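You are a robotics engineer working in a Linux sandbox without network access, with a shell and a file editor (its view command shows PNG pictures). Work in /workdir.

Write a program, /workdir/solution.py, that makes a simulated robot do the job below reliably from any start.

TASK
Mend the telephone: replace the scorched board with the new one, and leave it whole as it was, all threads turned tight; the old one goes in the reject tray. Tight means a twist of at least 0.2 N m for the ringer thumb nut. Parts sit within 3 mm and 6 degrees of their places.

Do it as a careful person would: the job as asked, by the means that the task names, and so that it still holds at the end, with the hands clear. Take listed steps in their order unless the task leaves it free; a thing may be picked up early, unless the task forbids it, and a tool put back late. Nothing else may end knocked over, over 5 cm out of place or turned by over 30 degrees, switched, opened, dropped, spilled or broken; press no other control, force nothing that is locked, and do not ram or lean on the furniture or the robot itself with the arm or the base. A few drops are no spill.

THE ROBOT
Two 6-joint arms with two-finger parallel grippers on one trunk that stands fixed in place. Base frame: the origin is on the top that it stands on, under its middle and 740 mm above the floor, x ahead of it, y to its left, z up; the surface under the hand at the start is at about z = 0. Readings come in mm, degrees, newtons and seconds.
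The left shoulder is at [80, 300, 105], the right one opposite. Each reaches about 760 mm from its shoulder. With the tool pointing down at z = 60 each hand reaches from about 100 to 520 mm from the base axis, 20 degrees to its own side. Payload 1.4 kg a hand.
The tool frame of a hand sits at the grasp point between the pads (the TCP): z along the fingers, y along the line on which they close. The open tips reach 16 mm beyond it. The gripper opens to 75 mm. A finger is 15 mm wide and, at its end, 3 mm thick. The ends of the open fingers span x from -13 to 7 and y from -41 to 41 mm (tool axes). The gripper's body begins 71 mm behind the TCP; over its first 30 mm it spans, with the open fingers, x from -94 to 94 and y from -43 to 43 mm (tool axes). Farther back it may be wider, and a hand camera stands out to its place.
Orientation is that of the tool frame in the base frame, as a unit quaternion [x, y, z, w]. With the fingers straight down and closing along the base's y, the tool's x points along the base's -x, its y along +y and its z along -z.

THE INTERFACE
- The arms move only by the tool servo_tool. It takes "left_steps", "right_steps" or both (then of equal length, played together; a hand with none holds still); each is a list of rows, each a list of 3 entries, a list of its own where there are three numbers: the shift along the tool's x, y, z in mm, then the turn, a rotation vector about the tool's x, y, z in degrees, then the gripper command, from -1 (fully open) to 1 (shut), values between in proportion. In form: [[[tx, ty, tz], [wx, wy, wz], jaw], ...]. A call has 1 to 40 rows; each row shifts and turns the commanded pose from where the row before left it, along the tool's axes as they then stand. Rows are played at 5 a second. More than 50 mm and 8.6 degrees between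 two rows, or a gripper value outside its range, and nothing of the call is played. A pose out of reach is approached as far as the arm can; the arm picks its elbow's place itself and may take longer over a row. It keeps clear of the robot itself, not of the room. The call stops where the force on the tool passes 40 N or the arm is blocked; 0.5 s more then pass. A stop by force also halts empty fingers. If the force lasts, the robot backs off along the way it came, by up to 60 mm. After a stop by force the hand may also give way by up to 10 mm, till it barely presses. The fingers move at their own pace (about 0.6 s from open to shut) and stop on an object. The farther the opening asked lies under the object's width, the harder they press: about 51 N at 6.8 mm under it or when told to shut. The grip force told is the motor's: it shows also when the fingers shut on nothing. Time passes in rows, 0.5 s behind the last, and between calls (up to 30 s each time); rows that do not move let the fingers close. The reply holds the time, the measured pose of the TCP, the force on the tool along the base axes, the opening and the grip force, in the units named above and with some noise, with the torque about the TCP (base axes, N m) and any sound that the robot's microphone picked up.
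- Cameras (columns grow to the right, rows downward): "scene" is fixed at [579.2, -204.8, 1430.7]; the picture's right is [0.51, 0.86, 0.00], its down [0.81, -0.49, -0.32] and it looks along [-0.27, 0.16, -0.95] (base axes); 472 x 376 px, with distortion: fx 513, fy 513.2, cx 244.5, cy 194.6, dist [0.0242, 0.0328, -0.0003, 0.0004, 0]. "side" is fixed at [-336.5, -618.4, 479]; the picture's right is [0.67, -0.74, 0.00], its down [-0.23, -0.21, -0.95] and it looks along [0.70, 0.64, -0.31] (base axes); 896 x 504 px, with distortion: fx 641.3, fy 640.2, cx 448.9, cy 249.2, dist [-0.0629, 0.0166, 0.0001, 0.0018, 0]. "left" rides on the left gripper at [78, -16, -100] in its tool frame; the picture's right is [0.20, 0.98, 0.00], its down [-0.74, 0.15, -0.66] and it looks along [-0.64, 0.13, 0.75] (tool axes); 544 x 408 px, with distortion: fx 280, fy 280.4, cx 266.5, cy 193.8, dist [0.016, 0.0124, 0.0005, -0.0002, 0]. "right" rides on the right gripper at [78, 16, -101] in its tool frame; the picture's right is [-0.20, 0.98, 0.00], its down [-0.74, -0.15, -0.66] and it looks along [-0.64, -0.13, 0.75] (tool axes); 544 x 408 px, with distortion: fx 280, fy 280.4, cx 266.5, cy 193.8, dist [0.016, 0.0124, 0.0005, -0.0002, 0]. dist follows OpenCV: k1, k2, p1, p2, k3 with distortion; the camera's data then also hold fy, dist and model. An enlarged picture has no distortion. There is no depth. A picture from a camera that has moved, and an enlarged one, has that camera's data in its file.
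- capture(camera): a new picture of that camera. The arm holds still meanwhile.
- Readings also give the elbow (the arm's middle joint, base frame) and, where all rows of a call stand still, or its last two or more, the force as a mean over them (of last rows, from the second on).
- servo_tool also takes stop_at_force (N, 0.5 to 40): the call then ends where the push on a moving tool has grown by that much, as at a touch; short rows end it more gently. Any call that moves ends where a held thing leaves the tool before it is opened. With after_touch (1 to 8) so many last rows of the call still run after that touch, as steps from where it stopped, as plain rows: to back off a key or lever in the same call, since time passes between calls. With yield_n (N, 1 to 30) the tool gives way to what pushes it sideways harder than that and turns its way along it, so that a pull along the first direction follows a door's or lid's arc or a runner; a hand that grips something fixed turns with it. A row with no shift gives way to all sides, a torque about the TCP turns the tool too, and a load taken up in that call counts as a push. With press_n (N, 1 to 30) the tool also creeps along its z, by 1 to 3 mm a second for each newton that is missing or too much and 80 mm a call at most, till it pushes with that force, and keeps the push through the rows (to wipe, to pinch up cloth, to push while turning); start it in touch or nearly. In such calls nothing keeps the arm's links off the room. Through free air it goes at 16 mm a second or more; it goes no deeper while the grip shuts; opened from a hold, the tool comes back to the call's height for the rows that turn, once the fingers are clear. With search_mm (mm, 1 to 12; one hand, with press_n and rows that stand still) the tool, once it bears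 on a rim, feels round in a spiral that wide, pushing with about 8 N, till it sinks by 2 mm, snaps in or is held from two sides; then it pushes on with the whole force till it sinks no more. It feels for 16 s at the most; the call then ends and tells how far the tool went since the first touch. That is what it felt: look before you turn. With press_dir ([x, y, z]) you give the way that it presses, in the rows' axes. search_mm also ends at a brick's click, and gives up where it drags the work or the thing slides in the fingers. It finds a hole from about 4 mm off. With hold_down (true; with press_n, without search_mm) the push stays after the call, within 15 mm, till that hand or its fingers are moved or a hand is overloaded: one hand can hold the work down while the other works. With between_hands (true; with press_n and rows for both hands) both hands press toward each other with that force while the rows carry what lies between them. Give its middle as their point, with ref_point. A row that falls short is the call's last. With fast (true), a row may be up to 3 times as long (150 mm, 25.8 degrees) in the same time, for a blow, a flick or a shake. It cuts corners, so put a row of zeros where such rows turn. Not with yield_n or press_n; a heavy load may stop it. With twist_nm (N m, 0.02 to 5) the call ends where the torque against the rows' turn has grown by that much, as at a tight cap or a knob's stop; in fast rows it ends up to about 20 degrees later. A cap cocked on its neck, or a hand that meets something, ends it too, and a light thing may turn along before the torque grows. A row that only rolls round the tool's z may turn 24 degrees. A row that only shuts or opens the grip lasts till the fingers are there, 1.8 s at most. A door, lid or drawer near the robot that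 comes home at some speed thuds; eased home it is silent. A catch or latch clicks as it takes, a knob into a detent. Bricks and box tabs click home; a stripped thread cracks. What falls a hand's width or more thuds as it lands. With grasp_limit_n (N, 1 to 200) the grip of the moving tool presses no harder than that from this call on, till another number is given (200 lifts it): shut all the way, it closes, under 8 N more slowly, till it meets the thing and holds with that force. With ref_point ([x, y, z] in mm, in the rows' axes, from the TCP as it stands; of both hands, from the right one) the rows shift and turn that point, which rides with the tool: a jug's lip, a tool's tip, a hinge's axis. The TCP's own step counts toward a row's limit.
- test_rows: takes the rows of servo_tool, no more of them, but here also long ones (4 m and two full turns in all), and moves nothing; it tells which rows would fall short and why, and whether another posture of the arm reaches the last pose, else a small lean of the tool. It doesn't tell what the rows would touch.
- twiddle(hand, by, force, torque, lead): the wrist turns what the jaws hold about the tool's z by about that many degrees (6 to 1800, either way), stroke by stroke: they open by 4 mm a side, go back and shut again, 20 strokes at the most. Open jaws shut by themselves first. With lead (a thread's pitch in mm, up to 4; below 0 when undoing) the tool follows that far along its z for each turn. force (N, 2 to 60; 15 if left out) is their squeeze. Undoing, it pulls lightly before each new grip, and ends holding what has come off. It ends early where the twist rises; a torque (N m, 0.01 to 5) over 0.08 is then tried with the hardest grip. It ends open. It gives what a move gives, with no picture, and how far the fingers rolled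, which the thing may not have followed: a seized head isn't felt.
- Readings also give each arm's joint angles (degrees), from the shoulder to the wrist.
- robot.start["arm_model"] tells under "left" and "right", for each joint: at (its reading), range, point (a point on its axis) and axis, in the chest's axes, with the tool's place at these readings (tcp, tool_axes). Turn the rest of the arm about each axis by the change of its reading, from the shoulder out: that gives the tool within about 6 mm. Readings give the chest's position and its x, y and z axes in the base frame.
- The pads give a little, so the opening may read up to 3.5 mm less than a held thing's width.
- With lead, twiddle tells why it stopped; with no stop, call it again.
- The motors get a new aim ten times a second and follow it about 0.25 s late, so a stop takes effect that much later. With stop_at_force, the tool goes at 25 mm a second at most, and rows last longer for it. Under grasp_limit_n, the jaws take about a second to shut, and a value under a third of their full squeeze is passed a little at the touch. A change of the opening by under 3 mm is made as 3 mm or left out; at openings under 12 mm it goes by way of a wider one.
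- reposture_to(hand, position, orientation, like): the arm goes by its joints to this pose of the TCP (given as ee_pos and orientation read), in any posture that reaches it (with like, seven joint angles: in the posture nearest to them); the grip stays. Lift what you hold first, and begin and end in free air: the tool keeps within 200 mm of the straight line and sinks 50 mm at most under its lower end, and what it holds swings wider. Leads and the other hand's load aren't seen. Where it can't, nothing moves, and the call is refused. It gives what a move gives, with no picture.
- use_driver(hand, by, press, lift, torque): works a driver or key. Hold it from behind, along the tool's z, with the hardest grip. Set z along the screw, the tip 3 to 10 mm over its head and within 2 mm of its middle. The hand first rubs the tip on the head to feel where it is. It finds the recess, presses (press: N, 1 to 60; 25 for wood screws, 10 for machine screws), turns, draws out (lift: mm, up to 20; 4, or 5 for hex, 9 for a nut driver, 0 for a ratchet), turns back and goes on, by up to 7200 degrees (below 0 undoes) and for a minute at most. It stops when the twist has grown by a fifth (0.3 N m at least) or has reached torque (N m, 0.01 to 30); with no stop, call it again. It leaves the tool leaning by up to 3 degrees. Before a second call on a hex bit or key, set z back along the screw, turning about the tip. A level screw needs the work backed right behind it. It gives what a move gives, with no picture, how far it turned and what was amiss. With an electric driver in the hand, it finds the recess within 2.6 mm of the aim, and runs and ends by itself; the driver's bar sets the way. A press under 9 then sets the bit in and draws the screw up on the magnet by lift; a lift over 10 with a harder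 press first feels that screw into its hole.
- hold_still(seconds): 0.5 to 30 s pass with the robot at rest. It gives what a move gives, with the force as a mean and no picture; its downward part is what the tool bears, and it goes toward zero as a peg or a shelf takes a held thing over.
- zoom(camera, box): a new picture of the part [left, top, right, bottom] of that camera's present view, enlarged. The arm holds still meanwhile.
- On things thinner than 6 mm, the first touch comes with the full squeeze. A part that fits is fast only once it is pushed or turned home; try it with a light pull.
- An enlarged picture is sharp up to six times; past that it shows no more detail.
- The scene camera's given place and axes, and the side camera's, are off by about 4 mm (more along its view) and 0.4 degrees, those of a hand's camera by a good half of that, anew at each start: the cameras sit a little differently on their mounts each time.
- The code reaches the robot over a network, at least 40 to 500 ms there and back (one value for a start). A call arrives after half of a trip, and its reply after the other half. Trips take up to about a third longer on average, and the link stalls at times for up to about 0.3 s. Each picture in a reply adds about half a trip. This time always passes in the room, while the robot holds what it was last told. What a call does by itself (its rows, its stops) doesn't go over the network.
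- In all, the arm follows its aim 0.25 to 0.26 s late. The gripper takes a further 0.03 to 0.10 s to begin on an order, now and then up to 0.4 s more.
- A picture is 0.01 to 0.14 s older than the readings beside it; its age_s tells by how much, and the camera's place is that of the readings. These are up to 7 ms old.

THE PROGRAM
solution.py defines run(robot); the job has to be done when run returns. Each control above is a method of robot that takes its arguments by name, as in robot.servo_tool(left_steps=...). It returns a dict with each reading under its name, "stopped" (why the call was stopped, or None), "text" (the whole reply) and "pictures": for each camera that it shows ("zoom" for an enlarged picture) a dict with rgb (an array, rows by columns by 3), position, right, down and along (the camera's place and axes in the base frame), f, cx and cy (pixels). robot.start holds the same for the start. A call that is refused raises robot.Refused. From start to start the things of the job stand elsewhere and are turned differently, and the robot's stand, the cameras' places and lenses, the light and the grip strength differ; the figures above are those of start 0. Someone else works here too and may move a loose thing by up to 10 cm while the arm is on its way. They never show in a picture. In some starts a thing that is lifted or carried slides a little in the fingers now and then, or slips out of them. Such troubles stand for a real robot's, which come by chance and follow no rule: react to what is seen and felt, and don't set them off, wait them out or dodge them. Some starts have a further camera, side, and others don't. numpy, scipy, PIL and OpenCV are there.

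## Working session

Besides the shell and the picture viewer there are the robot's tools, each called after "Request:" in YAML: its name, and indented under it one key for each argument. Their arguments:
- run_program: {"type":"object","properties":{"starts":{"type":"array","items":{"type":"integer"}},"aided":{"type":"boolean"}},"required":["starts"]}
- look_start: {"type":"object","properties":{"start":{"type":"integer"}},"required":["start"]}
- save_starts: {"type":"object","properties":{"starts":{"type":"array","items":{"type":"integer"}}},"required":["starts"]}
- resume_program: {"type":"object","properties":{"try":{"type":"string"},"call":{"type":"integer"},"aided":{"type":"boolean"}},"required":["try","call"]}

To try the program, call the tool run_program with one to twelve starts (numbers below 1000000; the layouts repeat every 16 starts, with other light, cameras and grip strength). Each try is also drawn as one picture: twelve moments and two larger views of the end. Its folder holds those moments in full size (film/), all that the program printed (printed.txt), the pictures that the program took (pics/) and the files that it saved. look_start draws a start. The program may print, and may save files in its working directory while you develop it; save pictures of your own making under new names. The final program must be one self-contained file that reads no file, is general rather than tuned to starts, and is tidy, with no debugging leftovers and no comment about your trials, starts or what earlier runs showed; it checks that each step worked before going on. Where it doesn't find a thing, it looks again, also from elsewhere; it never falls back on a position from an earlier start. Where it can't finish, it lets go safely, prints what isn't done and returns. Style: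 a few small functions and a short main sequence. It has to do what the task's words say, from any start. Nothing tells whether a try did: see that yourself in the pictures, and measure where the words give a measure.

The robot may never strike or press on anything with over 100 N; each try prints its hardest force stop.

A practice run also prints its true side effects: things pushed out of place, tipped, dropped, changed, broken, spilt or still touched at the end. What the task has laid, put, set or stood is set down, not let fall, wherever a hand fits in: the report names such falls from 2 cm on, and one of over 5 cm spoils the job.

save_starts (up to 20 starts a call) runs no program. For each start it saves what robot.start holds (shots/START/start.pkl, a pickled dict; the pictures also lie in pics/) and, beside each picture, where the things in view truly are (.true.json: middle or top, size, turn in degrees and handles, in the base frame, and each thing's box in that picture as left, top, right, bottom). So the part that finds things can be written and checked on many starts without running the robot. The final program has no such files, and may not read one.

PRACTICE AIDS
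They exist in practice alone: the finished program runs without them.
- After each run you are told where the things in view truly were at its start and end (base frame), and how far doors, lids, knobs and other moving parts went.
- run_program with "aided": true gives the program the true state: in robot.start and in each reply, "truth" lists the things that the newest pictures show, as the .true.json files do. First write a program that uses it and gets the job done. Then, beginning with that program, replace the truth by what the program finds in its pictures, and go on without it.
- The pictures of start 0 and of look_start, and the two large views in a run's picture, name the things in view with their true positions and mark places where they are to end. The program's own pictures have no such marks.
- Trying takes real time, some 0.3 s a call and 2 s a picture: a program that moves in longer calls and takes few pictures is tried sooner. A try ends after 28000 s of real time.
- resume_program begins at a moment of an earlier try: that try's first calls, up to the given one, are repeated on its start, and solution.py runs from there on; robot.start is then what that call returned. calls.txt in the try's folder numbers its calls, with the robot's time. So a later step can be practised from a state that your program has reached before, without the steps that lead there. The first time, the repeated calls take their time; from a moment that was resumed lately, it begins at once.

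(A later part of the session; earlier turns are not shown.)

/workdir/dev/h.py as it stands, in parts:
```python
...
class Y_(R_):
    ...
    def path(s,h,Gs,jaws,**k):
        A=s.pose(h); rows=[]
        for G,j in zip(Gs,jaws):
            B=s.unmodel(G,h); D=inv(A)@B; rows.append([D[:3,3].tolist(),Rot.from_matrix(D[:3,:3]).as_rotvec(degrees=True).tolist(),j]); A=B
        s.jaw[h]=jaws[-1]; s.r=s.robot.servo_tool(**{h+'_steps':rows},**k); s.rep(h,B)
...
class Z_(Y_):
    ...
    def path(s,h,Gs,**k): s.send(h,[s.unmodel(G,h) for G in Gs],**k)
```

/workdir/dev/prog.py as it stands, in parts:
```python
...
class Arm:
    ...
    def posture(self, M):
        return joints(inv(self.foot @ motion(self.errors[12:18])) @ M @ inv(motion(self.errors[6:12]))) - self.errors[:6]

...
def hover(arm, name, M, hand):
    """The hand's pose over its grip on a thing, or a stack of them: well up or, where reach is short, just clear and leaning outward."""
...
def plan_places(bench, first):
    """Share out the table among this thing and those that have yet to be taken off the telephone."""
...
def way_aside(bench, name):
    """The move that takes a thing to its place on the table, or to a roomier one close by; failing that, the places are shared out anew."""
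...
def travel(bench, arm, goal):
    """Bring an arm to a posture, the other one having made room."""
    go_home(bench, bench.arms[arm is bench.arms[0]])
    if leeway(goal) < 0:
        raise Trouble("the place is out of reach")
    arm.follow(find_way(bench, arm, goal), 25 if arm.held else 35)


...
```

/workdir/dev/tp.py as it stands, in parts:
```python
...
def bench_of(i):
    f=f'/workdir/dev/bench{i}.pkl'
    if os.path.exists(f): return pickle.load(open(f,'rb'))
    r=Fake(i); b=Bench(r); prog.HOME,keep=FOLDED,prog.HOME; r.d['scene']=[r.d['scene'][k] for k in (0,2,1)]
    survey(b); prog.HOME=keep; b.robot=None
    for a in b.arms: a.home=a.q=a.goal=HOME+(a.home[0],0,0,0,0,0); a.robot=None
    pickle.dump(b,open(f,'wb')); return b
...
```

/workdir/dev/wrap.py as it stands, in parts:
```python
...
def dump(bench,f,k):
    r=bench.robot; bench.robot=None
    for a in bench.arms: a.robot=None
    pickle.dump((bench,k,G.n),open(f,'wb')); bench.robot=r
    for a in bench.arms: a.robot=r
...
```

```bash
cd /workdir; cat dev/p3_arm.py dev/p4_bench.py
```

```text
# ---------------------------------------------------------------- the arms
# Joints: azimuth, shoulder, elbow, wrist pitch, wrist swing, roll.

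JOINT_LIMITS = np.array([[-140, -70, 22, -88, -75, -118], [140, 100, 170, 88, 75, 118]])
FRICTION = np.array([0.1, 0.25, 0.1, 0.13, 0.14, 0.1])
STIFFNESS = np.array([80, 80, 80, 10, 10, 10])
MOST_DROOP = np.array([12, 12, 20, 4, 4, 4])
# How far the readings may be off: at the joints, at the tool, at the foot; last, the place of the thing looked at.
DOUBT = np.r_[np.full(6, 2.0), 2, 2, 2, 0.7, 0.7, 0.7, 10, 10, 4, 1, 1, 1.5, np.zeros(6)]
WIDEST, ARM_BALLS, FINGER_BALLS = 75, 12, 12


def links(q):
    """Poses of upper arm, forearm, wrist and tool, seen from the arm's foot; q may be a stack."""
    q = np.moveaxis(q, -1, 0)
    upper = spin(2, q[0]) @ frame((20, 0, 105)) @ spin(1, q[1])
    fore = upper @ frame((0, 0, 264)) @ spin(1, q[2] - 90)
    wrist = fore @ frame((245, 0, 60)) @ spin(1, q[3] + 90)
    return upper, fore, wrist, wrist @ frame((0, 0, 74)) @ spin(0, -q[4]) @ spin(2, q[5]) @ frame((44, 0, 166.25))


def joints(M):
    """The inverse of links for a tool pose or a stack of them; NaN where it is out of reach."""
    x, z = M[..., :3, 0], M[..., :3, 2]
    wrist = M[..., :3, 3] - 166.25 * z - 44 * x
    azimuth = np.arctan2(wrist[..., 1], wrist[..., 0])
    out, across = (np.stack([np.cos(a), np.sin(a), 0 * a], -1) for a in (azimuth, azimuth + np.pi / 2))
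    pitch = np.arctan2((z * out).sum(-1), z[..., 2]) % (2 * np.pi)
    unrolled = np.cross(across, np.sin(pitch)[..., None] * out + np.multiply.outer(np.cos(pitch), (0, 0, 1)))
    roll = np.arctan2((np.cross(unrolled, x) * z).sum(-1), (unrolled * x).sum(-1))
    r, h = (wrist * out).sum(-1) - 74 * np.sin(pitch) - 20, wrist[..., 2] - 74 * np.cos(pitch) - 105
    span, upper, fore = np.hypot(r, h), 264, np.hypot(245, 60)
    with np.errstate(invalid="ignore"):
        shoulder = np.arctan2(r, h) - np.arccos((upper ** 2 + span ** 2 - fore ** 2) / (2 * upper * span))
        elbow = np.pi - np.arccos((upper ** 2 + fore ** 2 - span ** 2) / (2 * upper * fore)) + np.arctan2(60, 245)
    return np.degrees(np.stack([azimuth, shoulder, elbow, pitch - shoulder - elbow, np.arcsin((z * across).sum(-1)), roll], -1))


def leeway(q):
    """Degrees left to the nearest joint limit; below zero where there is no such posture."""
    return np.nan_to_num(np.minimum(q - JOINT_LIMITS[0], JOINT_LIMITS[1] - q).min(-1), nan=-99)


def give(q):
    """How far the joints' aims must lie beyond their posture to press the tool down with one newton."""
    lever = (links(q + np.degrees(1e-4) * np.eye(6))[-1][:, 2, 3] - links(q)[-1][2, 3]) * 10
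    return -np.degrees(lever / STIFFNESS)


def finely(path, step):
    """A path through postures, filled in so that no joint moves by more than step at once."""
    legs = [np.linspace(a, b, int(abs(b - a).max() / step) + 2)[1:] for a, b in zip(path, path[1:])]
    return np.vstack([path[0]] + legs)


def paced(path, pace):
    """Postures along a path, one for each row, starting and ending gently; pace is the longest shift in a row."""
    path = finely(path, 2)
    M = links(path)[-1]
    turn = np.degrees(np.arccos(np.clip(((M[1:, :3, :3] * M[:-1, :3, :3]).sum((1, 2)) - 1) / 2, -1, 1)))
    rows = np.r_[0, np.cumsum(np.hypot(norm(np.diff(M[:, :3, 3], axis=0), axis=1) / pace, turn / min(pace / 2, 7.5)))]
    t = np.arange(1, np.ceil(rows[-1]) + 5)
    done = np.cumsum(np.minimum(np.minimum(t / 2, t[::-1] / 5), 1))
    return np.transpose([np.interp(done / done[-1] * rows[-1], rows, joint) for joint in path.T])


class Arm:
    """One arm with its hand and camera. Postures are as the motors read them; poses are as the camera finds them."""

    def __init__(self, robot, side):
        self.robot, self.side, self.sign = robot, side, 1 if side == "left" else -1
        self.foot = frame((60, 300 * self.sign, 0))
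        self.errors, self.doubt, self.mark, self.trained = 0 * DOUBT, np.diag(DOUBT ** 2), None, False
        self.lead, self.skew, self.droop, self.push = np.zeros(6), np.zeros(6), np.zeros(6), 0
        self.jaws, self.held, self.grip, self.in_hand = WIDEST, None, None, None
        self.last_view, self.likeness, self.heard = None, 0, ""
        self.aim = self.note(robot.start)
        self.goal = self.home = self.q
        self.mount = frame((77, -16.3 * self.sign, -100.5))
        self.mount[:3, :3] = self.aim[:3, :3].T @ View(robot.start["pictures"][side]).pose[:3, :3]

    def note(self, reply):
        read = frame(reply[self.side + "_ee_pos"])
        read[:3, :3] = Rotation.from_quat(reply[self.side + "_orientation"]).as_matrix()
        q = joints(inv(self.foot) @ read)
        self.q = np.where(np.isnan(q), np.delete(reply[self.side + "_joint angles"], 2), q)
        self.opening = reply[self.side + "_opening"]
        return read

    def pose(self, q=None, errors=None):
        q, e = self.q if q is None else q, self.errors if errors is None else errors
        return self.foot @ motion(e[12:18]) @ links(q + e[:6])[-1] @ motion(e[6:12])

    def posture(self, M):
        return joints(inv(self.foot @ motion(self.errors[12:18])) @ M @ inv(motion(self.errors[6:12]))) - self.errors[:6]

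    def hand_balls(self, opening):
        """Balls (x, y, z, radius) that cover the hand, in the tool frame, the fingers last."""
        balls = [np.linspace((-44, 0, -160, 42), (-44, 0, -125, 42), 2), np.linspace((10, 0, -125, 14), (78, -16 * self.sign, -105, 24), 4)]
        balls += [np.linspace((-70, s * 20, -92, 28), (-15, s * 20, -92, 28), 3) for s in (-1, 1)]
        balls += [[(-72, s * (opening / 2 + 10), -66, 24)] for s in (-1, 1)]
        return np.vstack(balls + [np.linspace((-1, s * (opening / 2 + 2), 11, 6), (-27, s * (opening / 2 + 8), -58, 28), 6) for s in (-1, 1)])

    def balls(self, q):
        """Balls that cover the moving links, the hand last, for a posture or a stack of them."""
        parts = [np.linspace((0, 0, 130, 48), (0, 0, 264, 56), 3), np.linspace((0, 0, 55, 60), (245, 0, 60, 44), 6),
                 np.array([(0, 0, 0, 46), (0, 0, 74, 46), (-62, 0, 70, 44)]), self.hand_balls(self.jaws)]
        poses = [self.foot @ motion(self.errors[12:18]) @ M for M in links(q + self.errors[:6])]
        return np.concatenate([np.concatenate([put(M, B[:, :3]), B[:, 3:] + np.zeros(M.shape[:-2] + (1, 1))], -1) for M, B in zip(poses, parts)], -2)

    def play(self, postures, free, **limits):
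        """Send one row for each posture, aiming past it by the joints' friction and droop. Gives why the arm stopped, if it did."""
        if leeway(np.array(postures)).min() < -8:
            raise Trouble("the place is out of reach")
        for first in range(0, len(postures), 40):
            rows = []
            for q in postures[first:first + 40]:
                self.lead = np.where(abs(q - self.goal) > 0.01, np.sign(q - self.goal) * FRICTION, self.lead)
                row = change(self.aim, nudged(self.foot @ links(q + self.lead + self.push * give(q))[-1], self.skew + self.droop))
                row = (row / max(1, norm(row[:3]) / 49, norm(row[3:]) / 8.4)).round(1)
                rows.append([row[:3].tolist(), row[3:].tolist(), float(1 - 2 * self.jaws / WIDEST)])
                self.aim, self.goal = self.aim @ motion(row), q
            reply = self.robot.servo_tool(**{self.side + "_steps": rows}, **limits)
            read = self.note(reply)
            self.heard += reply["text"].partition("heard:")[2]
            if reply["stopped"] or "out of reach" in reply["text"] and has_moved(read, self.aim, 25, 8):
                self.aim, self.goal, self.push = read, self.q, 0
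                self.lead, self.skew, self.droop = np.zeros((3, 6))
                return reply["stopped"] or "out of reach"
        if free:
            droop = np.clip(self.droop + nudge_between(read, self.foot @ links(self.goal)[-1]), -MOST_DROOP, MOST_DROOP)
            lasting = 0 if self.held or norm(droop[:3]) > 9 else 0.3
            self.skew, self.droop, self.goal = self.skew + lasting * droop, (1 - lasting) * droop, self.q

    def follow(self, path, pace=35, free=True):
        """Move through postures. In a free move the hand touches nothing, so what it falls short by is droop."""
        path = np.vstack([self.goal, path])
        if leeway(path[1:]).min() < 0:
            raise Trouble("the way is out of reach")
        stopped = self.play(paced(path, pace), free)
        if stopped:
            raise Trouble(f"the {self.side} arm was stopped: {stopped}")

    def glide(self, M, pace=15, free=True):
        """Move the tool along a straight line."""
        start = self.pose(self.goal)
        way = change(start, M)
        self.follow(self.posture(np.array([start @ motion(way * t) for t in np.linspace(0, 1, 9)[1:]])), pace, free)

    def settle(self, M, mm):
        """Glide to a pose and take out what the joints fall short by."""
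        if has_moved(self.pose(self.goal), M, 3, 2):
            self.glide(M)
        wanted = self.posture(M)
        for _ in range(6):
            if is_at(self.pose(), M, mm):
                return
            self.play([np.where(abs(wanted - self.q) > 0.05, wanted, self.goal)], True)

    def relax(self):
        """Stop pushing and bearing, without moving."""
        self.goal, self.lead, self.droop = self.q, np.zeros(6), np.zeros(6)
        self.press(0)

    def press(self, force):
        self.push = force
        self.play([self.goal] * 3, False)

    def open_to(self, width):
        self.jaws = width
        self.play([self.goal], False)

    def view(self):
        """A new picture of the hand's camera, with the hand itself masked out."""
        M = self.pose()
        view = View(self.robot.capture(camera=self.side)["pictures"][self.side], M @ self.mount)
        view.cover(put(M, box(70, 160, -90, -56, -55)), 2)
        self.last_view = view
        return view

    def load(self):
        """The pose of the thing in the hand."""
        return self.pose() @ self.in_hand

    def cargo(self):
        return self.held and (self.held, self.in_hand)

    def fingers(self):
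        return Shape(finger_solids(self.opening)), self.pose()

    def find_fingers(self):
        """Correct the camera's place on the hand by where it sees the fingertips."""
        view, M, solids = self.view(), self.pose(), finger_solids(self.opening)
        found, _, quality = fit(view, Shape(solids[:2]), M, spread(2.5, 0.25, self.mount), [(Shape(solids[2:]), M)], reaches=(18, 12, 8, 4, 3))
        if quality > 0.25:
            self.mount = inv(found) @ view.pose

    def watch(self, name, M, doubt):
        """Take a thing at rest as the mark by which to learn; doubt is how far it may be shifted and turned from this pose."""
        self.mark, self.errors[18:] = (name, M), 0
        self.doubt[18:], self.doubt[:, 18:] = 0, 0
        self.doubt[18:, 18:] = np.diag(np.square(doubt))

    def expect(self):
        """Where the mark should appear, the covariance of that, and how it depends on the errors."""
        def thing(e):
            return self.mark[1] @ motion(e[18:])

        def seen(e):
            return inv(self.pose(errors=e)) @ thing(e)

        self.doubt += np.diag((DOUBT / 100) ** 2)
        here = seen(self.errors)
        J = np.transpose([change(here, seen(self.errors + step)) for step in np.eye(len(DOUBT)) * 0.01]) / 0.01
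        return thing(self.errors), J @ self.doubt @ J.T + spread(0.4, 0.15, inv(here)) + spread(0.2, 0.15), J

    def learn(self, expected, cov, J, found, found_cov):
        """Correct the errors by a look at a thing. Gives the thing's pose as the corrected arm has it."""
        seen, gain = inv(self.pose()) @ found, self.doubt @ J.T @ inv(cov)
        self.errors = self.errors + gain @ change(expected, found)
        self.doubt = self.doubt - gain @ (cov - found_cov) @ gain.T
        return self.pose() @ seen


# ---------------------------------------------------------------- what is where

CELL = 10
GRID = np.stack(np.meshgrid(np.arange(-300, 900, CELL), np.arange(-1100, 1200, CELL), 0, indexing="ij"), -1)[:, :, 0].astype(float)
ALL_ROUND = np.arange(0, 360, 12)
HOME, FOLDED = np.array([0, -32, 105, 80, 0, 0]), np.array([0, -10, 100, 80, 0, 0])
WHOLE_PHONE = {"base": np.eye(4), **{name: frame(seat) for name, seat in SEATS.items() if name != "new board"}}
LOW_THINGS = 45


class Bench:
    """The robot and what it knows: the poses of the things not in a hand, and where the table is bare.

    A thing is seated if it sits in the telephone, a stray if it has to be searched for, and askew if it may not lie flat.
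    """

    def __init__(self, robot):
        self.robot, self.arms = robot, [Arm(robot, side) for side in ("left", "right")]
        self.poses, self.seated, self.strays, self.askew = {}, set(WHOLE_PHONE), set(), set()
        self.headroom, self.front, self.walls = None, None, None
        self.places, self.shunned = {}, np.zeros(GRID.shape[:2])
        self.chance = np.random.default_rng(0)

    def root(self, name):
        return "base" if name in self.seated else name

    def footing(self, name):
        """The level frame on the table under the pile that a thing lies in; for a thing that is askew, its own frame."""
        return self.poses[name] if name in self.askew else level(self.poses[self.root(name)], 0)

    def pile(self, name):
        """The things that lie in one pile with this one, as poses on its footing."""
        return {n: inv(self.footing(name)) @ M for n, M in self.poses.items() if self.root(n) == self.root(name)}

    def shift(self, name, footing):
        footing = footing if name in self.askew else level(footing, 0)
        self.poses.update({n: footing @ offset for n, offset in self.pile(name).items()})

    def holder(self, name):
        return next((arm for arm in self.arms if arm.held == name), None)

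    def seat(self, name):
        return self.poses["base"] @ frame(SEATS[name])

    def over_table(self, points):
        return (points[..., 0] > self.front) & (points[..., :2] < self.walls).all(-1)

    def shapes(self, but=()):
        return [(SHAPES[name], M) for name, M in self.poses.items() if name not in but]

    def overview(self):
        """A new picture of the scene camera, with the robot and what it holds masked out."""
        view = View(self.robot.capture(camera="scene")["pictures"]["scene"])
        view.cover(lathe([(55, 0), (55, 60)]), 5)
        for arm in self.arms:
            view.cover(put(arm.foot, lathe([(50, 0), (55, 200)])), 5)
            view.cover(put(arm.foot, box(80, 200, 0, 3)), 5)
            for *centre, radius in arm.balls(arm.q):
                view.cover(centre + lathe([(1, 0)], sides=4), radius + 14)
            if arm.held:
                view.cover(put(arm.load(), SHAPES[arm.held].points), 15)
        return view

    def obstacles(self, arm, but):
        """Boxes (pose, low corner, high corner) that this arm has to keep clear of, the other arm being at home."""
        other = self.arms[arm is self.arms[0]]
        along = other.foot @ spin(2, other.home[0])
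        balls = other.balls(other.home)
        P, r = put(inv(along), balls[:, :3]), balls[:, 3:]
        return [(M, SHAPES[name].low, SHAPES[name].high) for name, M in self.poses.items() if name not in (*but, "leaflet")] + [
            (self.poses["leaflet"] @ SHEET, (-222, -15, 0), (222, 120, 310)), (np.eye(4), (-250, -55, 0), (55, 55, 800)),
            (np.eye(4), (-250, -150, 0), (15, 150, 160)),
            (frame((self.walls[0], 0, 0)), (0, -2000, 0), (500, 2000, 2000)), (frame((0, self.walls[1], 0)), (-2000, 0, 0), (2000, 500, 2000)),
            (along, (P - r).min(0), (P + r).max(0)), (other.foot, (-55, -55, 0), (55, 55, 300))]

    def room(self, arm, q, load=None, but=(), floor=LOW_THINGS):
        """The least gap between the arm, with its load (name, pose in hand), and all else, for each of a stack of postures."""
        balls = arm.balls(q)
        if load:
            shape = SHAPES[load[0]]
            points = put(arm.pose(q) @ load[1], shape.hull)
            balls = np.concatenate([balls, np.pad(points, ((0, 0), (0, 0), (0, 1)))], 1)
        own = gap(balls[:, ARM_BALLS:], arm.foot, (-56, -56, 0), (56, 56, 220))
        return np.min([gap(balls, *thing) for thing in self.obstacles(arm, but)] + [own, (balls[..., 2] - balls[..., 3]).min(1) - floor], axis=0)


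def gap(balls, M, low, high):
    P = put(inv(M), balls[..., :3])
    beyond = np.maximum(low - P, P - high)
    return (norm(np.maximum(beyond, 0), axis=-1) + np.minimum(beyond.max(-1), 0) - balls[..., 3]).min(-1)


def cells(name, M, margin):
    """The cells of the grid under and round a thing."""
    P = put(inv(M), GRID)[..., :2]
    return ((P > SHAPES[name].low[:2] - margin) & (P < SHAPES[name].high[:2] + margin)).all(2)


def bare_cells(view):
    """The cells of the grid that a scene picture shows to be bare table."""
    uv = view.pixels(GRID)
    shown, tones = view.shows(uv), sample(cv2.GaussianBlur(tone(view.rgb), (0, 0), 0.6), uv)
    near = tones[shown & (abs(GRID[..., :2] - (200, 0)) < (200, 500)).all(2)]
    usual = np.median(near[near[:, 2] < np.median(near[:, 2])], axis=0)
    bare = shown & (norm((tones - usual) * (0.25, 1, 1), axis=2) < 0.12)
    return cv2.morphologyEx(bare.astype(np.uint8), cv2.MORPH_OPEN, np.ones((3, 3))) > 0


def search(view, shape, centres, radius, others):
    """Look for a thing round each of these poses, from coarse to fine. Gives the best score and pose."""
    step = min(20, 0.3 * (shape.high - shape.low)[:2].min())
    found = sorted((scan(view, shape, M, radius, ALL_ROUND, step, others, 300) for M in centres), key=lambda match: -match[0])
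    found = [scan(view, shape, M, 2 * step, ALL_ROUND, step / 2, others, 500) for _, M in found[:3]]
    return scan(view, shape, max(found, key=lambda match: match[0])[1], step, np.arange(-9, 10, 3), step / 5, others, 800)


def look_round_arms(bench):
    """One scene picture, pieced together from several with the arms in different postures."""
    view = bench.overview()
    for arm in bench.arms:
        arm.home = HOME + (arm.q[0], 0, 0, 0, 0, 0)
        arm.follow([arm.q - (0, 12, 0, 0, 0, 0), arm.home])
    for swing in (35, 0):
        for arm in bench.arms:
            folded = FOLDED + (arm.home[0], 0, 0, 0, 0, 0)
            arm.follow([folded, folded - (swing * arm.sign, 0, 0, 0, 0, 0) if swing else arm.home])
        later = bench.overview()
        view.rgb, view.clear = np.where(later.clear[..., None], later.rgb, view.rgb), view.clear | later.clear
    return view


def open_table(bench, whole, unexplained, bare):
    """The bare cells, with the hidden ones among them that aren't near anything unknown."""
    def near(mask, distance):
        return cv2.distanceTransform((~mask).astype(np.uint8), cv2.DIST_L2, 5) * CELL < distance

    uv, by_leaflet = whole.pixels(GRID), put(inv(bench.poses["leaflet"]), GRID)
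    on_table = ((GRID >= GRID[bare].min(0)) & (GRID <= GRID[bare].max(0))).all(2) & (sample(whole.lit, uv, cv2.INTER_NEAREST) > 0)
    strange = cv2.morphologyEx((unexplained.shows(uv) & ~bare).astype(np.uint8), cv2.MORPH_OPEN, np.ones((3, 3))) > 0
    taken = [norm(GRID, axis=2) < 60, (abs(by_leaflet[..., 0]) < 215) & (by_leaflet[..., 1] > -96)]
    taken += [(abs(GRID - arm.foot[:3, 3])[..., :2] < (45, 105)).all(2) for arm in bench.arms]
    return (bare | (on_table & near(bare, 150) & ~near(strange, 60))) & ~np.any(taken, axis=0)


def find_leaflet(bench, whole, view):
    """The leaflet stands behind the telephone, often half hidden: take the place where both its colour and its edges fit best."""
    shape, others, middle = SHAPES["leaflet"], bench.shapes(), (bench.walls[0] - 160, bench.poses["base"][1, 3], 0)
    guesses = [scan(view, shape, frame((0, y, 0)) @ frame(middle, -90), 150, [turn], 12, others, 300)
               for y, turn in product((-200, 0, 200), range(-20, 21, 5))]
    matches = [fit(whole, shape, M, spread((40, 40, 0.1), (0.01, 0.01, 5)), others, reaches=(16, 10, 6, 3))
               for _, M in sorted(guesses, key=lambda guess: -guess[0])[:14]]
    return level(max(matches, key=lambda match: match[2] * scan(view, shape, match[0], 0, [0], 2, others)[0])[0], 0)


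def survey(bench):
    """Find the things, the bare table and the walls at its far edges."""
    reach = np.vstack([arm.balls(arm.q) for arm in bench.arms])
    whole = look_round_arms(bench)
    bare, view = bare_cells(whole), copy(whole)
    low, high = GRID[bare].min(0), GRID[bare].max(0)
    bench.front, bench.walls = low[0], np.maximum(high[:2], (reach[:, :2] + reach[:, 3:]).max(0))
    view.clear = view.clear & view.region(rect(*(high - low)[:2], 0, *(high + low)[:2] / 2), 0)
    tiles = [frame((x, y, 0)) for x in (130, 400) for y in np.arange(-540, 1000, 270)]
    for pile in ({"tray": np.eye(4)}, {"pad": np.eye(4), "new board": frame((0, 0, 8))}, WHOLE_PHONE):
        shape = joined(pile)
        M = search(view, shape, tiles, 200, bench.shapes())[1]
        M = level(fit(whole, shape, M, spread((15, 15, 0.1), (0.01, 0.01, 6)), bench.shapes(), reaches=(10, 6, 3))[0], 0)
        bench.poses.update({name: M @ offset for name, offset in pile.items()})
        view.cover(put(M, shape.points), 15)
    board = fit(whole, SHAPES["new board"], bench.poses["new board"], spread((5, 5, 0.1), (0.01, 0.01, 4)), reaches=(4, 3))[0]
    bench.poses.update({"new board": level(board, 8), "leaflet": find_leaflet(bench, whole, view)})
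    view.cover(put(bench.poses["leaflet"], SHAPES["leaflet"].points), 15)
    bench.headroom = np.where(open_table(bench, whole, view, bare), 999, 0)
```

```bash
cd /workdir/dev; cat tp.py; export OMP_NUM_THREADS=1 OPENBLAS_NUM_THREADS=1; time python3 tp.py 9; nproc
```

```text
import sys,os; sys.path.insert(0,'/workdir/dev')
from dv import *
from ts import Fake
def follow(a,path,*x,**k): a.q=a.goal=np.array(path[-1],float)
prog.Arm.follow=follow
def bench_of(i):
    f=f'/workdir/dev/bench{i}.pkl'
    if os.path.exists(f): return pickle.load(open(f,'rb'))
    r=Fake(i); b=Bench(r); prog.HOME,keep=FOLDED,prog.HOME; r.d['scene']=[r.d['scene'][k] for k in (0,2,1)]
    survey(b); prog.HOME=keep; b.robot=None
    for a in b.arms: a.home=a.q=a.goal=HOME+(a.home[0],0,0,0,0,0); a.robot=None
    pickle.dump(b,open(f,'wb')); return b
def pic(b):
    im=((b.headroom>0)[...,None]*np.array([90,110,140])).astype(np.uint8).repeat(3,0).repeat(3,1)
    px=lambda P:((P[:,1::-1]-GRID[0,0,1::-1])*.3+1).astype(np.int32)
    for n,M in b.poses.items():
        S=SHAPES[n]; c=(S.low+S.high)/2; cv2.polylines(im,[px(put(M,rect(*(S.high-S.low)[:2],0,*c[:2])))],True,(255,255,255) if n in b.seated else (255,255,0))
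    return np.ascontiguousarray(im[::-1,::-1][40:330])
def dry(i,seed=0):
    b=bench_of(i); b.chance=np.random.default_rng(seed); t=time.time(); txt=[]; im=None
    def do(name,c,g,goal):
        extra=f' r{free_room(b,name,goal[None])[0]:.0f} k{crampedness(b,name,goal[None])[0]:.0f}' if abs(goal[2,3])<.1 else ''
        if g is None: raise Trouble('no grip for '+name)
        a=g.arm; a.jaws=g.wide; travel(b,a,a.posture(hover(a,name,b.poses[name],g.hand))); e=a.q[2]
        del b.poses[name]; b.seated.discard(name); a.held,a.in_hand,a.grip,a.jaws=name,inv(g.hand),g,g.width
        travel(b,a,a.posture(hover(a,name,goal,g.hand))); a.held=None; b.poses[name]=goal; txt.append(f'{name[:2]} {a.side[0]}{g.tilt}:{c:.0f}'+extra+(f'e{min(e,a.q[2]):.0f}' if min(e,a.q[2])<36 else ''))
    try:
        for step,name in STEPS:
            if step is bring_near:
                plan_places(b,name)
                if name in b.places: txt.append('RELAY'); do(name,*way_aside(b,name))
            elif step is put_aside: do(name,*way_aside(b,name))
            else:
                if needs_regrip(b,name): txt.append('RELAY'); do(name,*way_aside(b,name))
                if step is reject: im=pic(b)
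                do(name,*choose_grip(b,name,*goals_of(b,name)))
                if step is not reject: b.seated.add(name)
    except Trouble as e: txt.append(f'!!!! {name} {e}')
    print(i,round(time.time()-t),' '.join(txt),flush=True); return pic(b) if im is None else im
if __name__=='__main__':
  mont([dry(int(i),int(os.environ.get('SEED',0))) for i in sys.argv[1:]],2,out=f'/tmp/p{sys.argv[1]}.png')
9 42 ha l12:3 r17 k5 !!!! housing there is no clear way for the left arm
1
real	0m42.444s
user	0m42.300s
sys	0m0.159s
```

```bash
cd /workdir/dev; cat > t70.py <<'E'
import sys,os; sys.path.insert(0,'/workdir/dev')
from tp import *
b=bench_of(9); b.chance=np.random.default_rng(0)
def do(name,c,g,goal):
    a=g.arm; a.jaws=g.wide; print(name,'to pick'); travel(b,a,a.posture(hover(a,name,b.poses[name],g.hand)))
    del b.poses[name]; b.seated.discard(name); a.held,a.in_hand,a.grip,a.jaws=name,inv(g.hand),g,g.width
    pickle.dump((b,name,g,goal),open('/tmp/l9.pkl','wb'))
    print(name,'to goal'); travel(b,a,a.posture(hover(a,name,goal,g.hand))); a.held=None; b.poses[name]=goal
plan_places(b,'new board')
for n,M in b.places.items(): print(n,M[:3,3].round(),np.degrees(np.arctan2(M[1,0],M[0,0])).round())
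for n in ('handset','housing'): do(n,*way_aside(b,n))
E
export OMP_NUM_THREADS=1 OPENBLAS_NUM_THREADS=1; python3 t70.py 2>&1 | tail -30 | cut -c1-200
```

```text
housing [ 243. -154.    0.] -83.0
handset [154. 157.   0.] -155.0
keypad [ 108. -517.    0.] 119.0
ringer [421. 260.   0.] 48.0
left nut [409. 347.   0.] -37.0
right nut [400. -26.   0.] -72.0
handset to pick
handset to goal
housing to pick
housing to goal
Traceback (most recent call last):
  File "/workdir/dev/t70.py", line 11, in <module>
    for n in ('handset','housing'): do(n,*way_aside(b,n))
                                    ~~^^^^^^^^^^^^^^^^^^^
  File "/workdir/dev/t70.py", line 8, in do
    print(name,'to goal'); travel(b,a,a.posture(hover(a,name,goal,g.hand))); a.held=None; b.poses[name]=goal
                           ~~~~~~^^^^^^^^^^^^^^^^^^^^^^^^^^^^^^^^^^^^^^^^^^
  File "/workdir/dev/prog.py", line 1292, in travel
    arm.follow(find_way(bench, arm, goal), 25 if arm.held else 35)
               ~~~~~~~~^^^^^^^^^^^^^^^^^^
  File "/workdir/dev/prog.py", line 1279, in find_way
    return find_way(bench, arm, goal, margin - 6)
  File "/workdir/dev/prog.py", line 1279, in find_way
    return find_way(bench, arm, goal, margin - 6)
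  File "/workdir/dev/prog.py", line 1278, in find_way
    raise Trouble(f"there is no clear way for the {arm.side} arm")
prog.Trouble: there is no clear way for the left arm
```

```bash
cd /workdir; cat dev/p6_skills.py | head -420
```

```text
# ---------------------------------------------------------------- looking with a hand's camera

def around(bench, arm, but):
    """All that may hide something from the hand's camera, as (shape, pose)."""
    held = [(SHAPES[arm.held], arm.load())] if arm.held and arm.held not in but else []
    return bench.shapes((*but, "tray", "pad")) + [arm.fingers()] + held


def recognise(view, shape, expected, cov, others):
    """The pose of a thing at rest that may have been moved from where it is expected, or None."""
    still = fit(view, shape, expected, cov, others, reaches=(5, 3, 3))
    sure_still = support(view, shape, still, others)
    loose, size, M = cov + spread((10, 10, 0), (0, 0, 6)), (shape.high - shape.low)[:2].min(), still[0]
    if still[2] < 0.42 or sure_still < 2:
        far = scan(view, shape, expected, 130, range(-60, 61, 10), min(11, size / 5), others, 250)[1]
        close = scan(view, shape, expected, 30, range(-10, 11, 5), 3, others)[1]
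        starts = [expected, close, scan(view, shape, far, 12, range(-6, 7, 3), 2, others)[1]]
        starts += [home_in(view, shape, near, loose, others) for near in (expected, far)]
        matches = [fit(view, shape, start, loose, others, reaches=(12, 8, 5, 3)) for start in starts]
        M = max(matches, key=lambda match: match[2] * support(view, shape, (match[0], None, 0.3), others))[0]
    moved = best_fit(view, shape, level(M, expected[2, 3]), loose, others, M @ frame(hops(4, 7)))
    sure_moved = support(view, shape, moved, others)
    if max(sure_still, sure_moved) > 1:
        return (still if sure_still > max(1, 0.9 * sure_moved) else moved)[0]
    return None


def look(bench, arm, name, view=None, just_seen=False):
    """Find a thing at rest, by the whole pile that it lies in, and learn the arm's errors from it. Gives the thing's pose."""
    view, root, pile = view or arm.view(), bench.root(name), bench.pile(name)
    shape, others = joined(pile), around(bench, arm, pile)
    doubt = (5, 5, 5, 3, 3, 3) if root in bench.askew else (10, 10, 0, 0, 0, 4)
    if not arm.mark or arm.mark[0] != root:
        arm.watch(root, bench.footing(name), doubt)
    expected, cov, J = arm.expect()
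    if root in bench.askew:
        rough = max((fit(view, shape, expected, cov, others, reaches=(reach, 6, 3)) for reach in (4, 10, 16)), key=lambda match: match[2])[0]
    else:
        rough = expected if just_seen else recognise(view, shape, expected, cov, others)
    if rough is None:
        raise Lost(root)
    if root in NUTS and root not in bench.askew:
        rough = rough @ spin(2, yaw_of(expected) - yaw_of(rough))
    off = change(expected, rough)
    if off @ np.linalg.solve(cov + spread(1, 0.3), off) > 30:
        if root in bench.askew or root == "new board" and arm.trained and has_moved(expected, rough, 25, 15):
            raise Lost(root)
        arm.watch(root, level(rough, 0), doubt)
        expected, cov, J = arm.expect()
    found, found_cov, edges = fit(view, shape, expected, cov, others, rough, (4, 3))
    if edges < 0.2 and just_seen:
        return bench.poses[name]
    if edges < 0.2:
        raise Lost(root)
    M = arm.learn(expected, cov, J, found, found_cov)
    view.pose = arm.pose() @ arm.mount
    bench.shift(name, M)
    return M @ pile[name]


def see_held(bench, arm, view):
    """Find how the thing in the hand sits between the fingers now, searching more widely if it has slid.

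    The camera looks along the handset, so it can't tell a slide of that the long way, nor its edges from those of the cradle.
    """
    shape, M, pads, fingers = SHAPES[arm.held], arm.load(), inv(arm.in_hand) @ frame(PAD), [arm.fingers()]
    if arm.held == "handset" and not has_moved(M, bench.seat("handset"), 30, 20):
        return
    along = 0.1 if arm.held == "handset" else 1
    firm = spread((1.5 * along, 0.7, 1.5), (1, 2, 1), pads)
    match = max((fit(view, shape, M, firm, fingers, reaches=reaches) for reaches in ((4, 3), (12, 6, 3))), key=lambda match: match[2])
    if match[2] < 0.8 * arm.likeness or has_moved(M, match[0], 3, 3):
        slides = motion([(x * along, 0, z, 0, turn, 0) for x, z, turn in product((-8, -4, 0, 4, 8), (-4, 0, 4, 8), range(-18, 19, 6))])
        loose = spread((6 * along, 0.7, 6), (1.5, 10, 1.5), pads)
        slid = best_fit(view, shape, M, loose, fingers, [match[0], *M @ pads @ slides @ inv(pads)])
        match = slid if slid[2] > 1.15 * match[2] else match
    arm.in_hand, arm.likeness = inv(arm.pose()) @ match[0], match[2]


def look_with_load(bench, arm, name, just_seen=False):
    view = arm.view()
    see_held(bench, arm, view)
    return look(bench, arm, name, view, just_seen)


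def sight(bench, arm, q, name):
    """How many points of the edges of a thing's pile the camera would see in this posture, along x or y, whichever are fewer."""
    then, view, pile = copy(arm), copy(arm.last_view), bench.pile(name)
    then.q, view.pose = q, arm.pose(q) @ arm.mount
    return abs(outline(view, joined(pile), bench.footing(name), around(bench, then, pile))[1][:, :2]).sum(0).min()


def find_vantage(bench, arm, name, near):
    """Take the hand to a place near this pose, as far to one side as its camera needs to see a thing well."""
    aside = bench.chance.uniform((-300, -300, 0, -90), (300, 300, 120, 90), (1500, 4)) * np.linspace(0, 1, 1500)[:, None] ** 0.4
    q = arm.posture(frame(near[:3, 3] + aside[:, :3], aside[:, 3]) @ frame(-near[:3, 3]) @ near)
    q = q[leeway(q) > 3]
    q = q[bench.room(arm, q, arm.cargo()) > 15]
    if not len(q):
        raise Trouble(f"the {name} is out of reach")
    q = q[::len(q) // 120 + 1]
    cost = norm((q - np.nan_to_num(arm.posture(near))) * (1, 1, 1, 1, 1, 0.4), axis=1) / 7
    travel(bench, arm, q[np.argmax([min(sight(bench, arm, one, name), 70) for one in q] - cost)])


def look_past_load(bench, arm, name, goal):
    """Carry the thing in the hand toward a goal, and look from there at the thing named."""
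    find_vantage(bench, arm, name, hover(arm, arm.held, goal, inv(arm.in_hand)))
    look_with_load(bench, arm, name)


def look_round(bench, arm, name, count, near=200, far=330):
    """Take the hand to several places, each unlike the others, from which its camera sees a thing, the handset side on; pause at each."""
    postures, been = viewpoints(bench, arm, name, near, far), []
    side_on = abs(put(inv(bench.poses[name]), (arm.pose(postures) @ arm.mount)[:, :3, 3])[:, 1]) / 3 * (name == "handset")
    for _ in range(min(count, len(postures))):
        novelty = np.min([norm(postures - q, axis=1) for q in been], axis=0, initial=80) if been else 0
        travel(bench, arm, postures[(novelty + side_on - norm(postures - arm.q, axis=1) / 10).argmax()])
        been.append(arm.q)
        yield arm.view()


def train(bench, arm, name):
    """Before an arm's first use, learn its errors by looking at one thing from several sides; the looks have to agree. Then look at the tray."""
    if not arm.trained:
        arm.errors, arm.doubt = 0 * DOUBT, np.diag(DOUBT ** 2)
        arm.find_fingers()
        arm.watch(name, bench.footing(name), (3, 3, 0, 0, 0, 1.2))
        mark = arm.mark
        for view in look_round(bench, arm, name, 3):
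            look(bench, arm, name, view)
            if arm.mark is not mark:
                raise Lost(name)
        arm.trained = True
        for view in look_round(bench, arm, "tray", 1):
            look(bench, arm, "tray", view)


def check_way_round(bench, arm, name):
    """A board looks much the same from afar when turned end for end; tell which it is by the last picture."""
    M, others = bench.poses[name], around(bench, arm, [name])
    as_thought, turned = (best_fit(arm.last_view, SHAPES[name], N, spread(2, 1), others, [N])[2] for N in (M, M @ spin(2, 180)))
    if turned > as_thought:
        bench.poses[name], arm.mark = M @ spin(2, 180), None
        raise Trouble(f"the {name} lies the other way round")


def come_down(bench, name, M):
    """Suppose a thing at this pose to have dropped straight down, onto whatever is there."""
    tops = [N[2, 3] + shape.high[2] for shape, N in bench.shapes([name, "leaflet"]) if (abs(put(inv(N), M[:3, 3])) < shape.high)[:2].all()]
    bench.poses[name] = level(M, min(max(tops, default=0), max(M[2, 3], 0)))


def gather(bench, arm, name, shape):
    """Evidence of a stray from three sides. The things round it may have been knocked, so they are looked at again."""
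    if not arm.held:
        arm.jaws = WIDEST
    for view in look_round(bench, arm, name, 3, 220, 360):
        for other in {bench.root(n) for n, M in bench.poses.items() if norm((M - bench.poses[name])[:2, 3]) < 250} - {name, "leaflet", *bench.askew}:
            pile = bench.pile(other)
            M, _, edges = fit(view, joined(pile), bench.footing(other), spread((4, 4, 1), (0.5, 0.5, 2)), around(bench, arm, (*pile, name)))
            if edges > 0.3:
                bench.shift(other, M)
        known = bench.shapes(bench.pile(name)) + around(bench, arm, bench.poses)
        yield Evidence(view, shape, known, bench.over_table, bench.poses[name][:3, 3])


def ways_to_lie(name, yaw):
    """The attitudes in which to search for a thing that was last seen with this turn."""
    turns = np.arange(0, 360, 20) if name in NUTS else np.arange(-80, 81, 20)
    return np.vstack([spin(2, yaw + turns[:1 if name in NUTS and abs(way[2, 2]) > 0.99 else None]) @ way for way in rests(name)])


def peaks(scores, points, apart, count):
    """Where scores, with a row for each attitude and a column for each point, are high: at several points, and in several attitudes there."""
    for _ in range(count):
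        row, column = np.unravel_index(scores.argmax(), scores.shape)
        close = norm(points - points[column], axis=1) < apart
        scores[:, close] *= 0.9
        scores[row, close] = 0
        yield row, column


def identify(bench, shape, ways, evidence, near):
    """Search several views for a shape that lies round a point, more or less in one of these ways. Gives how sure the match is, and its pose."""
    def rate(M, poses, step):
        return sum(one.rate(M, poses, step * size / 60) for one in evidence)

    def judged(M):
        M, _, edges = fit_views([(one.view, one.known) for one in evidence], shape, M, loose, M, (10, 6, 4, 3))
        colour = rate(M, M[None], 3)[0] / size ** 2 / len(evidence)
        return (colour + 0.1) * edges, M, colour, edges

    size = min(np.prod(shape.high - shape.low) ** (1 / 3), 90)
    across, loose = np.arange(-150, 150, size / 5), spread(size / 8, 12, frame(shape.middle))
    shifts = np.stack(np.meshgrid(across, across, np.arange(0, 110, size / 4)), -1).reshape(-1, 3)
    shifts, ways = shifts[norm(shifts[:, :2], axis=1) < 150], frame((near - put(ways, shape.middle)) * (1, 1, 0)) @ ways
    scores = np.array([np.concatenate([rate(M, frame(some) @ M, 9) for some in np.array_split(shifts, 4)]) for M in ways])
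    starts = [frame(shifts[column]) @ ways[row] for row, column in peaks(scores, shifts, size, 20)]
    matches = [judged(climb(rate, M, loose, (7, 6, 5, 5, 4, 4, 3, 3))) for M in starts]
    for draw in bench.chance.multivariate_normal(np.zeros(6), loose, 30):
        matches.append(judged(max(matches, key=lambda match: match[0])[1] @ motion(draw * (0.5, 0.5, 0.5, 1, 1, 1))))
    return max(matches, key=lambda match: match[0])


def guess_from_above(bench, name, pile, centre, radius):
    """Put a stray where the scene camera shows something most like it."""
    for arm in bench.arms:
        go_home(bench, arm)
    view = bench.overview()
    for shape, M in bench.shapes((*pile, "tray", "pad")):
        view.cover(put(M, shape.points), 0)
    shapes = [joined({n: way @ M for n, M in pile.items()}) for way in rests(name)[:2]]
    M = max((search(view, shape, [centre], radius, []) for shape in shapes), key=lambda match: match[0])[1]
    bench.askew.discard(name)
    bench.shift(name, M)


def find_again(bench, name):
    """Search for a thing that has been moved or has fallen: with a hand's camera, round where it was or where the scene camera has it."""
    pile, last, evidence = bench.pile(name) if name == "base" else {name: np.eye(4)}, bench.footing(name), []
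    shape, ways = joined(pile), ways_to_lie(name, yaw_of(last))
    for radius in (0, 0, 0, 250, 0, 600, 0):
        arm = min(bench.arms, key=lambda arm: norm((arm.foot - bench.poses[name])[:2, 3]) + 250 * (not arm.trained) + 400 * bool(arm.held))
        if radius or not arm.trained:
            guess_from_above(bench, name, pile, level(last, 0), radius or 150)
            evidence = []
        if not arm.trained:
            return
        evidence = evidence[-3:] + list(gather(bench, arm, name, shape))
        if evidence:
            _, M, colour, edges = identify(bench, shape, ways, evidence, bench.poses[name][:3, 3])
            if edges > 0.39 - 0.02 * len(evidence) and colour > 0.35:
                bench.askew |= {name} & set(SEATS)
                return bench.shift(name, M @ spin(2, np.degrees(np.arctan2(-M[2, 1], -M[2, 0])) * (name in NUTS)))
    bench.shift(name, last)
    raise Trouble(f"the {name} can't be found")


# ---------------------------------------------------------------- taking and putting

def reach_for(bench, name, grip):
    """Bring the open fingers round a thing, by eye."""
    arm, planned = grip.arm, bench.poses[name]
    train(bench, arm, "base" if name in bench.askew else bench.root(name))
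    arm.jaws = grip.wide
    find_vantage(bench, arm, name, hover(arm, name, planned, grip.hand))
    look(bench, arm, name)
    if name == "new board":
        check_way_round(bench, arm, name)
    for _ in range(3):
        M = bench.poses[name]
        if has_moved(planned, M, 40, 12):
            raise Trouble(f"the {name} has been moved")
        travel(bench, arm, arm.posture(hover(arm, name, M, grip.hand)))
        if not has_moved(M, look(bench, arm, name), 5, 3):
            break
    planned = bench.poses[name]
    arm.glide(planned @ drawn_back(grip, NEAR + 6))
    M = look(bench, arm, name)
    if has_moved(planned, M, 12, 8):
        raise Trouble(f"the {name} has been moved")
    if has_moved(arm.pose(), M @ drawn_back(grip, NEAR + 6), 2.5, 2):
        arm.settle(M @ drawn_back(grip, NEAR + 4), 1.5)
    arm.glide(M @ grip.hand, 8)
    if has_moved(arm.pose(), M @ grip.hand, 5, 3):
        arm.relax()
        raise Trouble(f"the fingers met something on the way to the {name}")
    arm.settle(M @ grip.hand, 1)


def shut_on(arm, name, width):
    arm.open_to(0)
    arm.mark = None
    if not width - 5 < arm.opening < width + 2.5:
        raise Trouble(f"the fingers missed the {name}")


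def take(bench, name, grip, M):
    """Note that the shut fingers hold a thing, which is at this pose."""
    arm = grip.arm
    arm.held, arm.grip, arm.in_hand, arm.likeness = name, grip, inv(arm.pose()) @ M, 0
    del bench.poses[name]
    bench.seated.discard(name)
    bench.askew.discard(name)


def lift(bench, arm):
    M = arm.load()
    arm.glide(raised(arm.pose(), NEAR), 6, False)
    arm.settle(hover(arm, arm.held, M, inv(arm.in_hand)), 3)
    see_held(bench, arm, arm.view())


def pick(bench, name, grip):
    """Grip and lift a thing. The fingers may shift it, but not along the handset, where a close look would mislead."""
    if not bench.holder(name):
        reach_for(bench, name, grip)
        shut_on(grip.arm, name, grip.width)
        before, M = bench.poses[name], look(bench, grip.arm, name)
        take(bench, name, grip, M @ frame((change(M, before)[0] * (name == "handset"), 0, 0)))
        lift(bench, grip.arm)


def carry(bench, arm, goal):
    travel(bench, arm, arm.posture(hover(arm, arm.held, goal, inv(arm.in_hand))))


def touch_down(arm, M):
    """Lower the thing in the hand toward a pose till something holds it up. Gives how far above that pose it stopped."""
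    for depth in (8, 14, 20):
        arm.glide(raised(M, -depth) @ inv(arm.in_hand), 6, False)
        above = arm.pose()[2, 3] - (M @ inv(arm.in_hand))[2, 3]
        if above + depth > 4:
            return above
    raise Trouble(f"nothing holds the {arm.held} up")


def release(bench, arm, floor):
    """Open the fingers round a thing that stands by itself."""
    arm.relax()
    bench.poses[arm.held] = level(arm.load(), floor)
    arm.held = arm.mark = None
    arm.open_to(arm.grip.wide)


def withdraw(bench, arm, name):
    M, hand = bench.poses[name], inv(bench.poses[name]) @ arm.pose()
    arm.glide(M @ drawn_back(arm.grip._replace(hand=hand), NEAR + 6 * (arm.grip.tilt == ODD)), 8)
    arm.glide(hover(arm, name, M, hand))


def clutter(bench, arm, view, goal):
    """The area in mm², at and round the place for the thing in the hand, that should be bare table and isn't."""
    shape = SHAPES[arm.held]
    seen, expected, depth = backdrop(view, bench.shapes() + around(bench, arm, bench.poses), bench.over_table)
    open_table = cv2.erode(view.clear & (expected == tone(TABLE_COLOUR)).all(2), np.ones((21, 21)))
    odd = open_table & view.region(put(goal, shape.points) * (1, 1, 0), 16) & (norm((seen - expected) * (0.25, 1, 1), axis=2) > 0.2)
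    return ((depth[odd > 0] / view.f) ** 2).sum()


def set_down(bench, arm, goal):
    """Stand the thing in the hand on the table or in the tray. If something is in its way, the loose things near by are looked for."""
    name, view = arm.held, arm.view()
    see_held(bench, arm, view)
    blocked = clutter(bench, arm, view, goal) > 120
    if not blocked:
        arm.settle(raised(goal, 14) @ inv(arm.in_hand), 2.5)
    if blocked or touch_down(arm, goal) > 13:
        bench.places, bench.shunned = {}, bench.shunned + cells(name, goal, 0)
        bench.strays |= {n for n, M in bench.poses.items() if n in SEATS and n not in bench.seated and (cells(n, M, 100) & cells(name, goal, 5)).any()}
        raise Trouble(f"something is in the way of the {name}")
    release(bench, arm, goal[2, 3] if lean_of(goal) < 1 else 0)
    withdraw(bench, arm, name)
    if lean_of(goal) < 1:
        look(bench, arm, name)
    else:
        find_again(bench, name)


# ---------------------------------------------------------------- seating parts

def approach(bench, arm, offset):
    """Bring the part in the hand near this pose in the base's frame."""
    look_past_load(bench, arm, "base", bench.seat(arm.held) @ spin(2, yaw_of(offset)))
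    carry(bench, arm, bench.seat(arm.held) @ spin(2, yaw_of(offset)))
    arm.glide(bench.poses["base"] @ raised(offset, 2) @ inv(arm.in_hand), 10)


def line_up(bench, arm, offset, mm=0.9):
    """Bring the part in the hand from near by to this pose in the base's frame, by eye. Gives the base's pose."""
    for _ in range(4):
        base = look_with_load(bench, arm, "base", just_seen=True)
        if is_at(arm.load(), base @ offset, mm):
            break
        arm.settle(base @ offset @ inv(arm.in_hand), mm * 2 / 3)
    return base


def misfit(name, M, seat):
    """How far a part is off its seat: sideways, in turn, and upward at its highest corner."""
    offset, shape = inv(seat) @ M, SHAPES[name]
    return norm(offset[:2, 3]), abs(yaw_of(offset)), put(offset, shape.hull * (1, 1, 0))[:, 2].max()


def hops(step, count):
    """Sideways shifts on a honeycomb, from its middle outward."""
    shifts = np.array([(i + j / 2, j * 0.866, 0) for i, j in product(range(-3, 4), repeat=2)]) * step
    return shifts[np.argsort(norm(shifts, axis=1), kind="stable")][:count]


def lower_onto_base(bench, arm):
    """Lower the part in the hand onto its seat in short stages, a little to one side after another if it stays up."""
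    name = arm.held
    for shift in hops(1.6, 7):
        offset = frame(SEATS[name] + shift)
        approach(bench, arm, raised(offset, NEAR))
        base = line_up(bench, arm, raised(offset, NEAR))
        for height in (14.5, 11, 6):
            arm.settle(base @ raised(offset, height) @ inv(arm.in_hand), 0.7)
            if arm.load()[2, 3] > (base @ offset)[2, 3] + height + 2.5:
                break
        above = touch_down(arm, base @ offset)
        see_held(bench, arm, arm.view())
        up = misfit(name, arm.load(), base @ frame(SEATS[name]))[2]
        if up < (6 if name in ("housing", "handset") else 4) or name == "housing" and "snap" in arm.heard:
            return above
        arm.mark = None
        lift(bench, arm)
    raise Trouble(f"the {name} doesn't go onto its seat")


def inspect(bench, arm, name):
    """How far a part that has been let go on the base is off its seat. The handset, with no pins to guide it, is looked at from all round."""
    rest, views = {n: offset for n, offset in bench.pile(name).items() if n != name}, []
    for view in chain([arm.view()], look_round(bench, arm, name, 3 if name == "handset" else 0)):
        base = look(bench, arm, "base", view)
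        base = fit(view, joined(rest), base, spread((2, 2, 0.3), (0.1, 0.1, 1)), around(bench, arm, rest), reaches=(4, 3))[0]
        view.pose = inv(base) @ view.pose
        views.append((view, [(shape, inv(base) @ M) for shape, M in around(bench, arm, [name])]))
```

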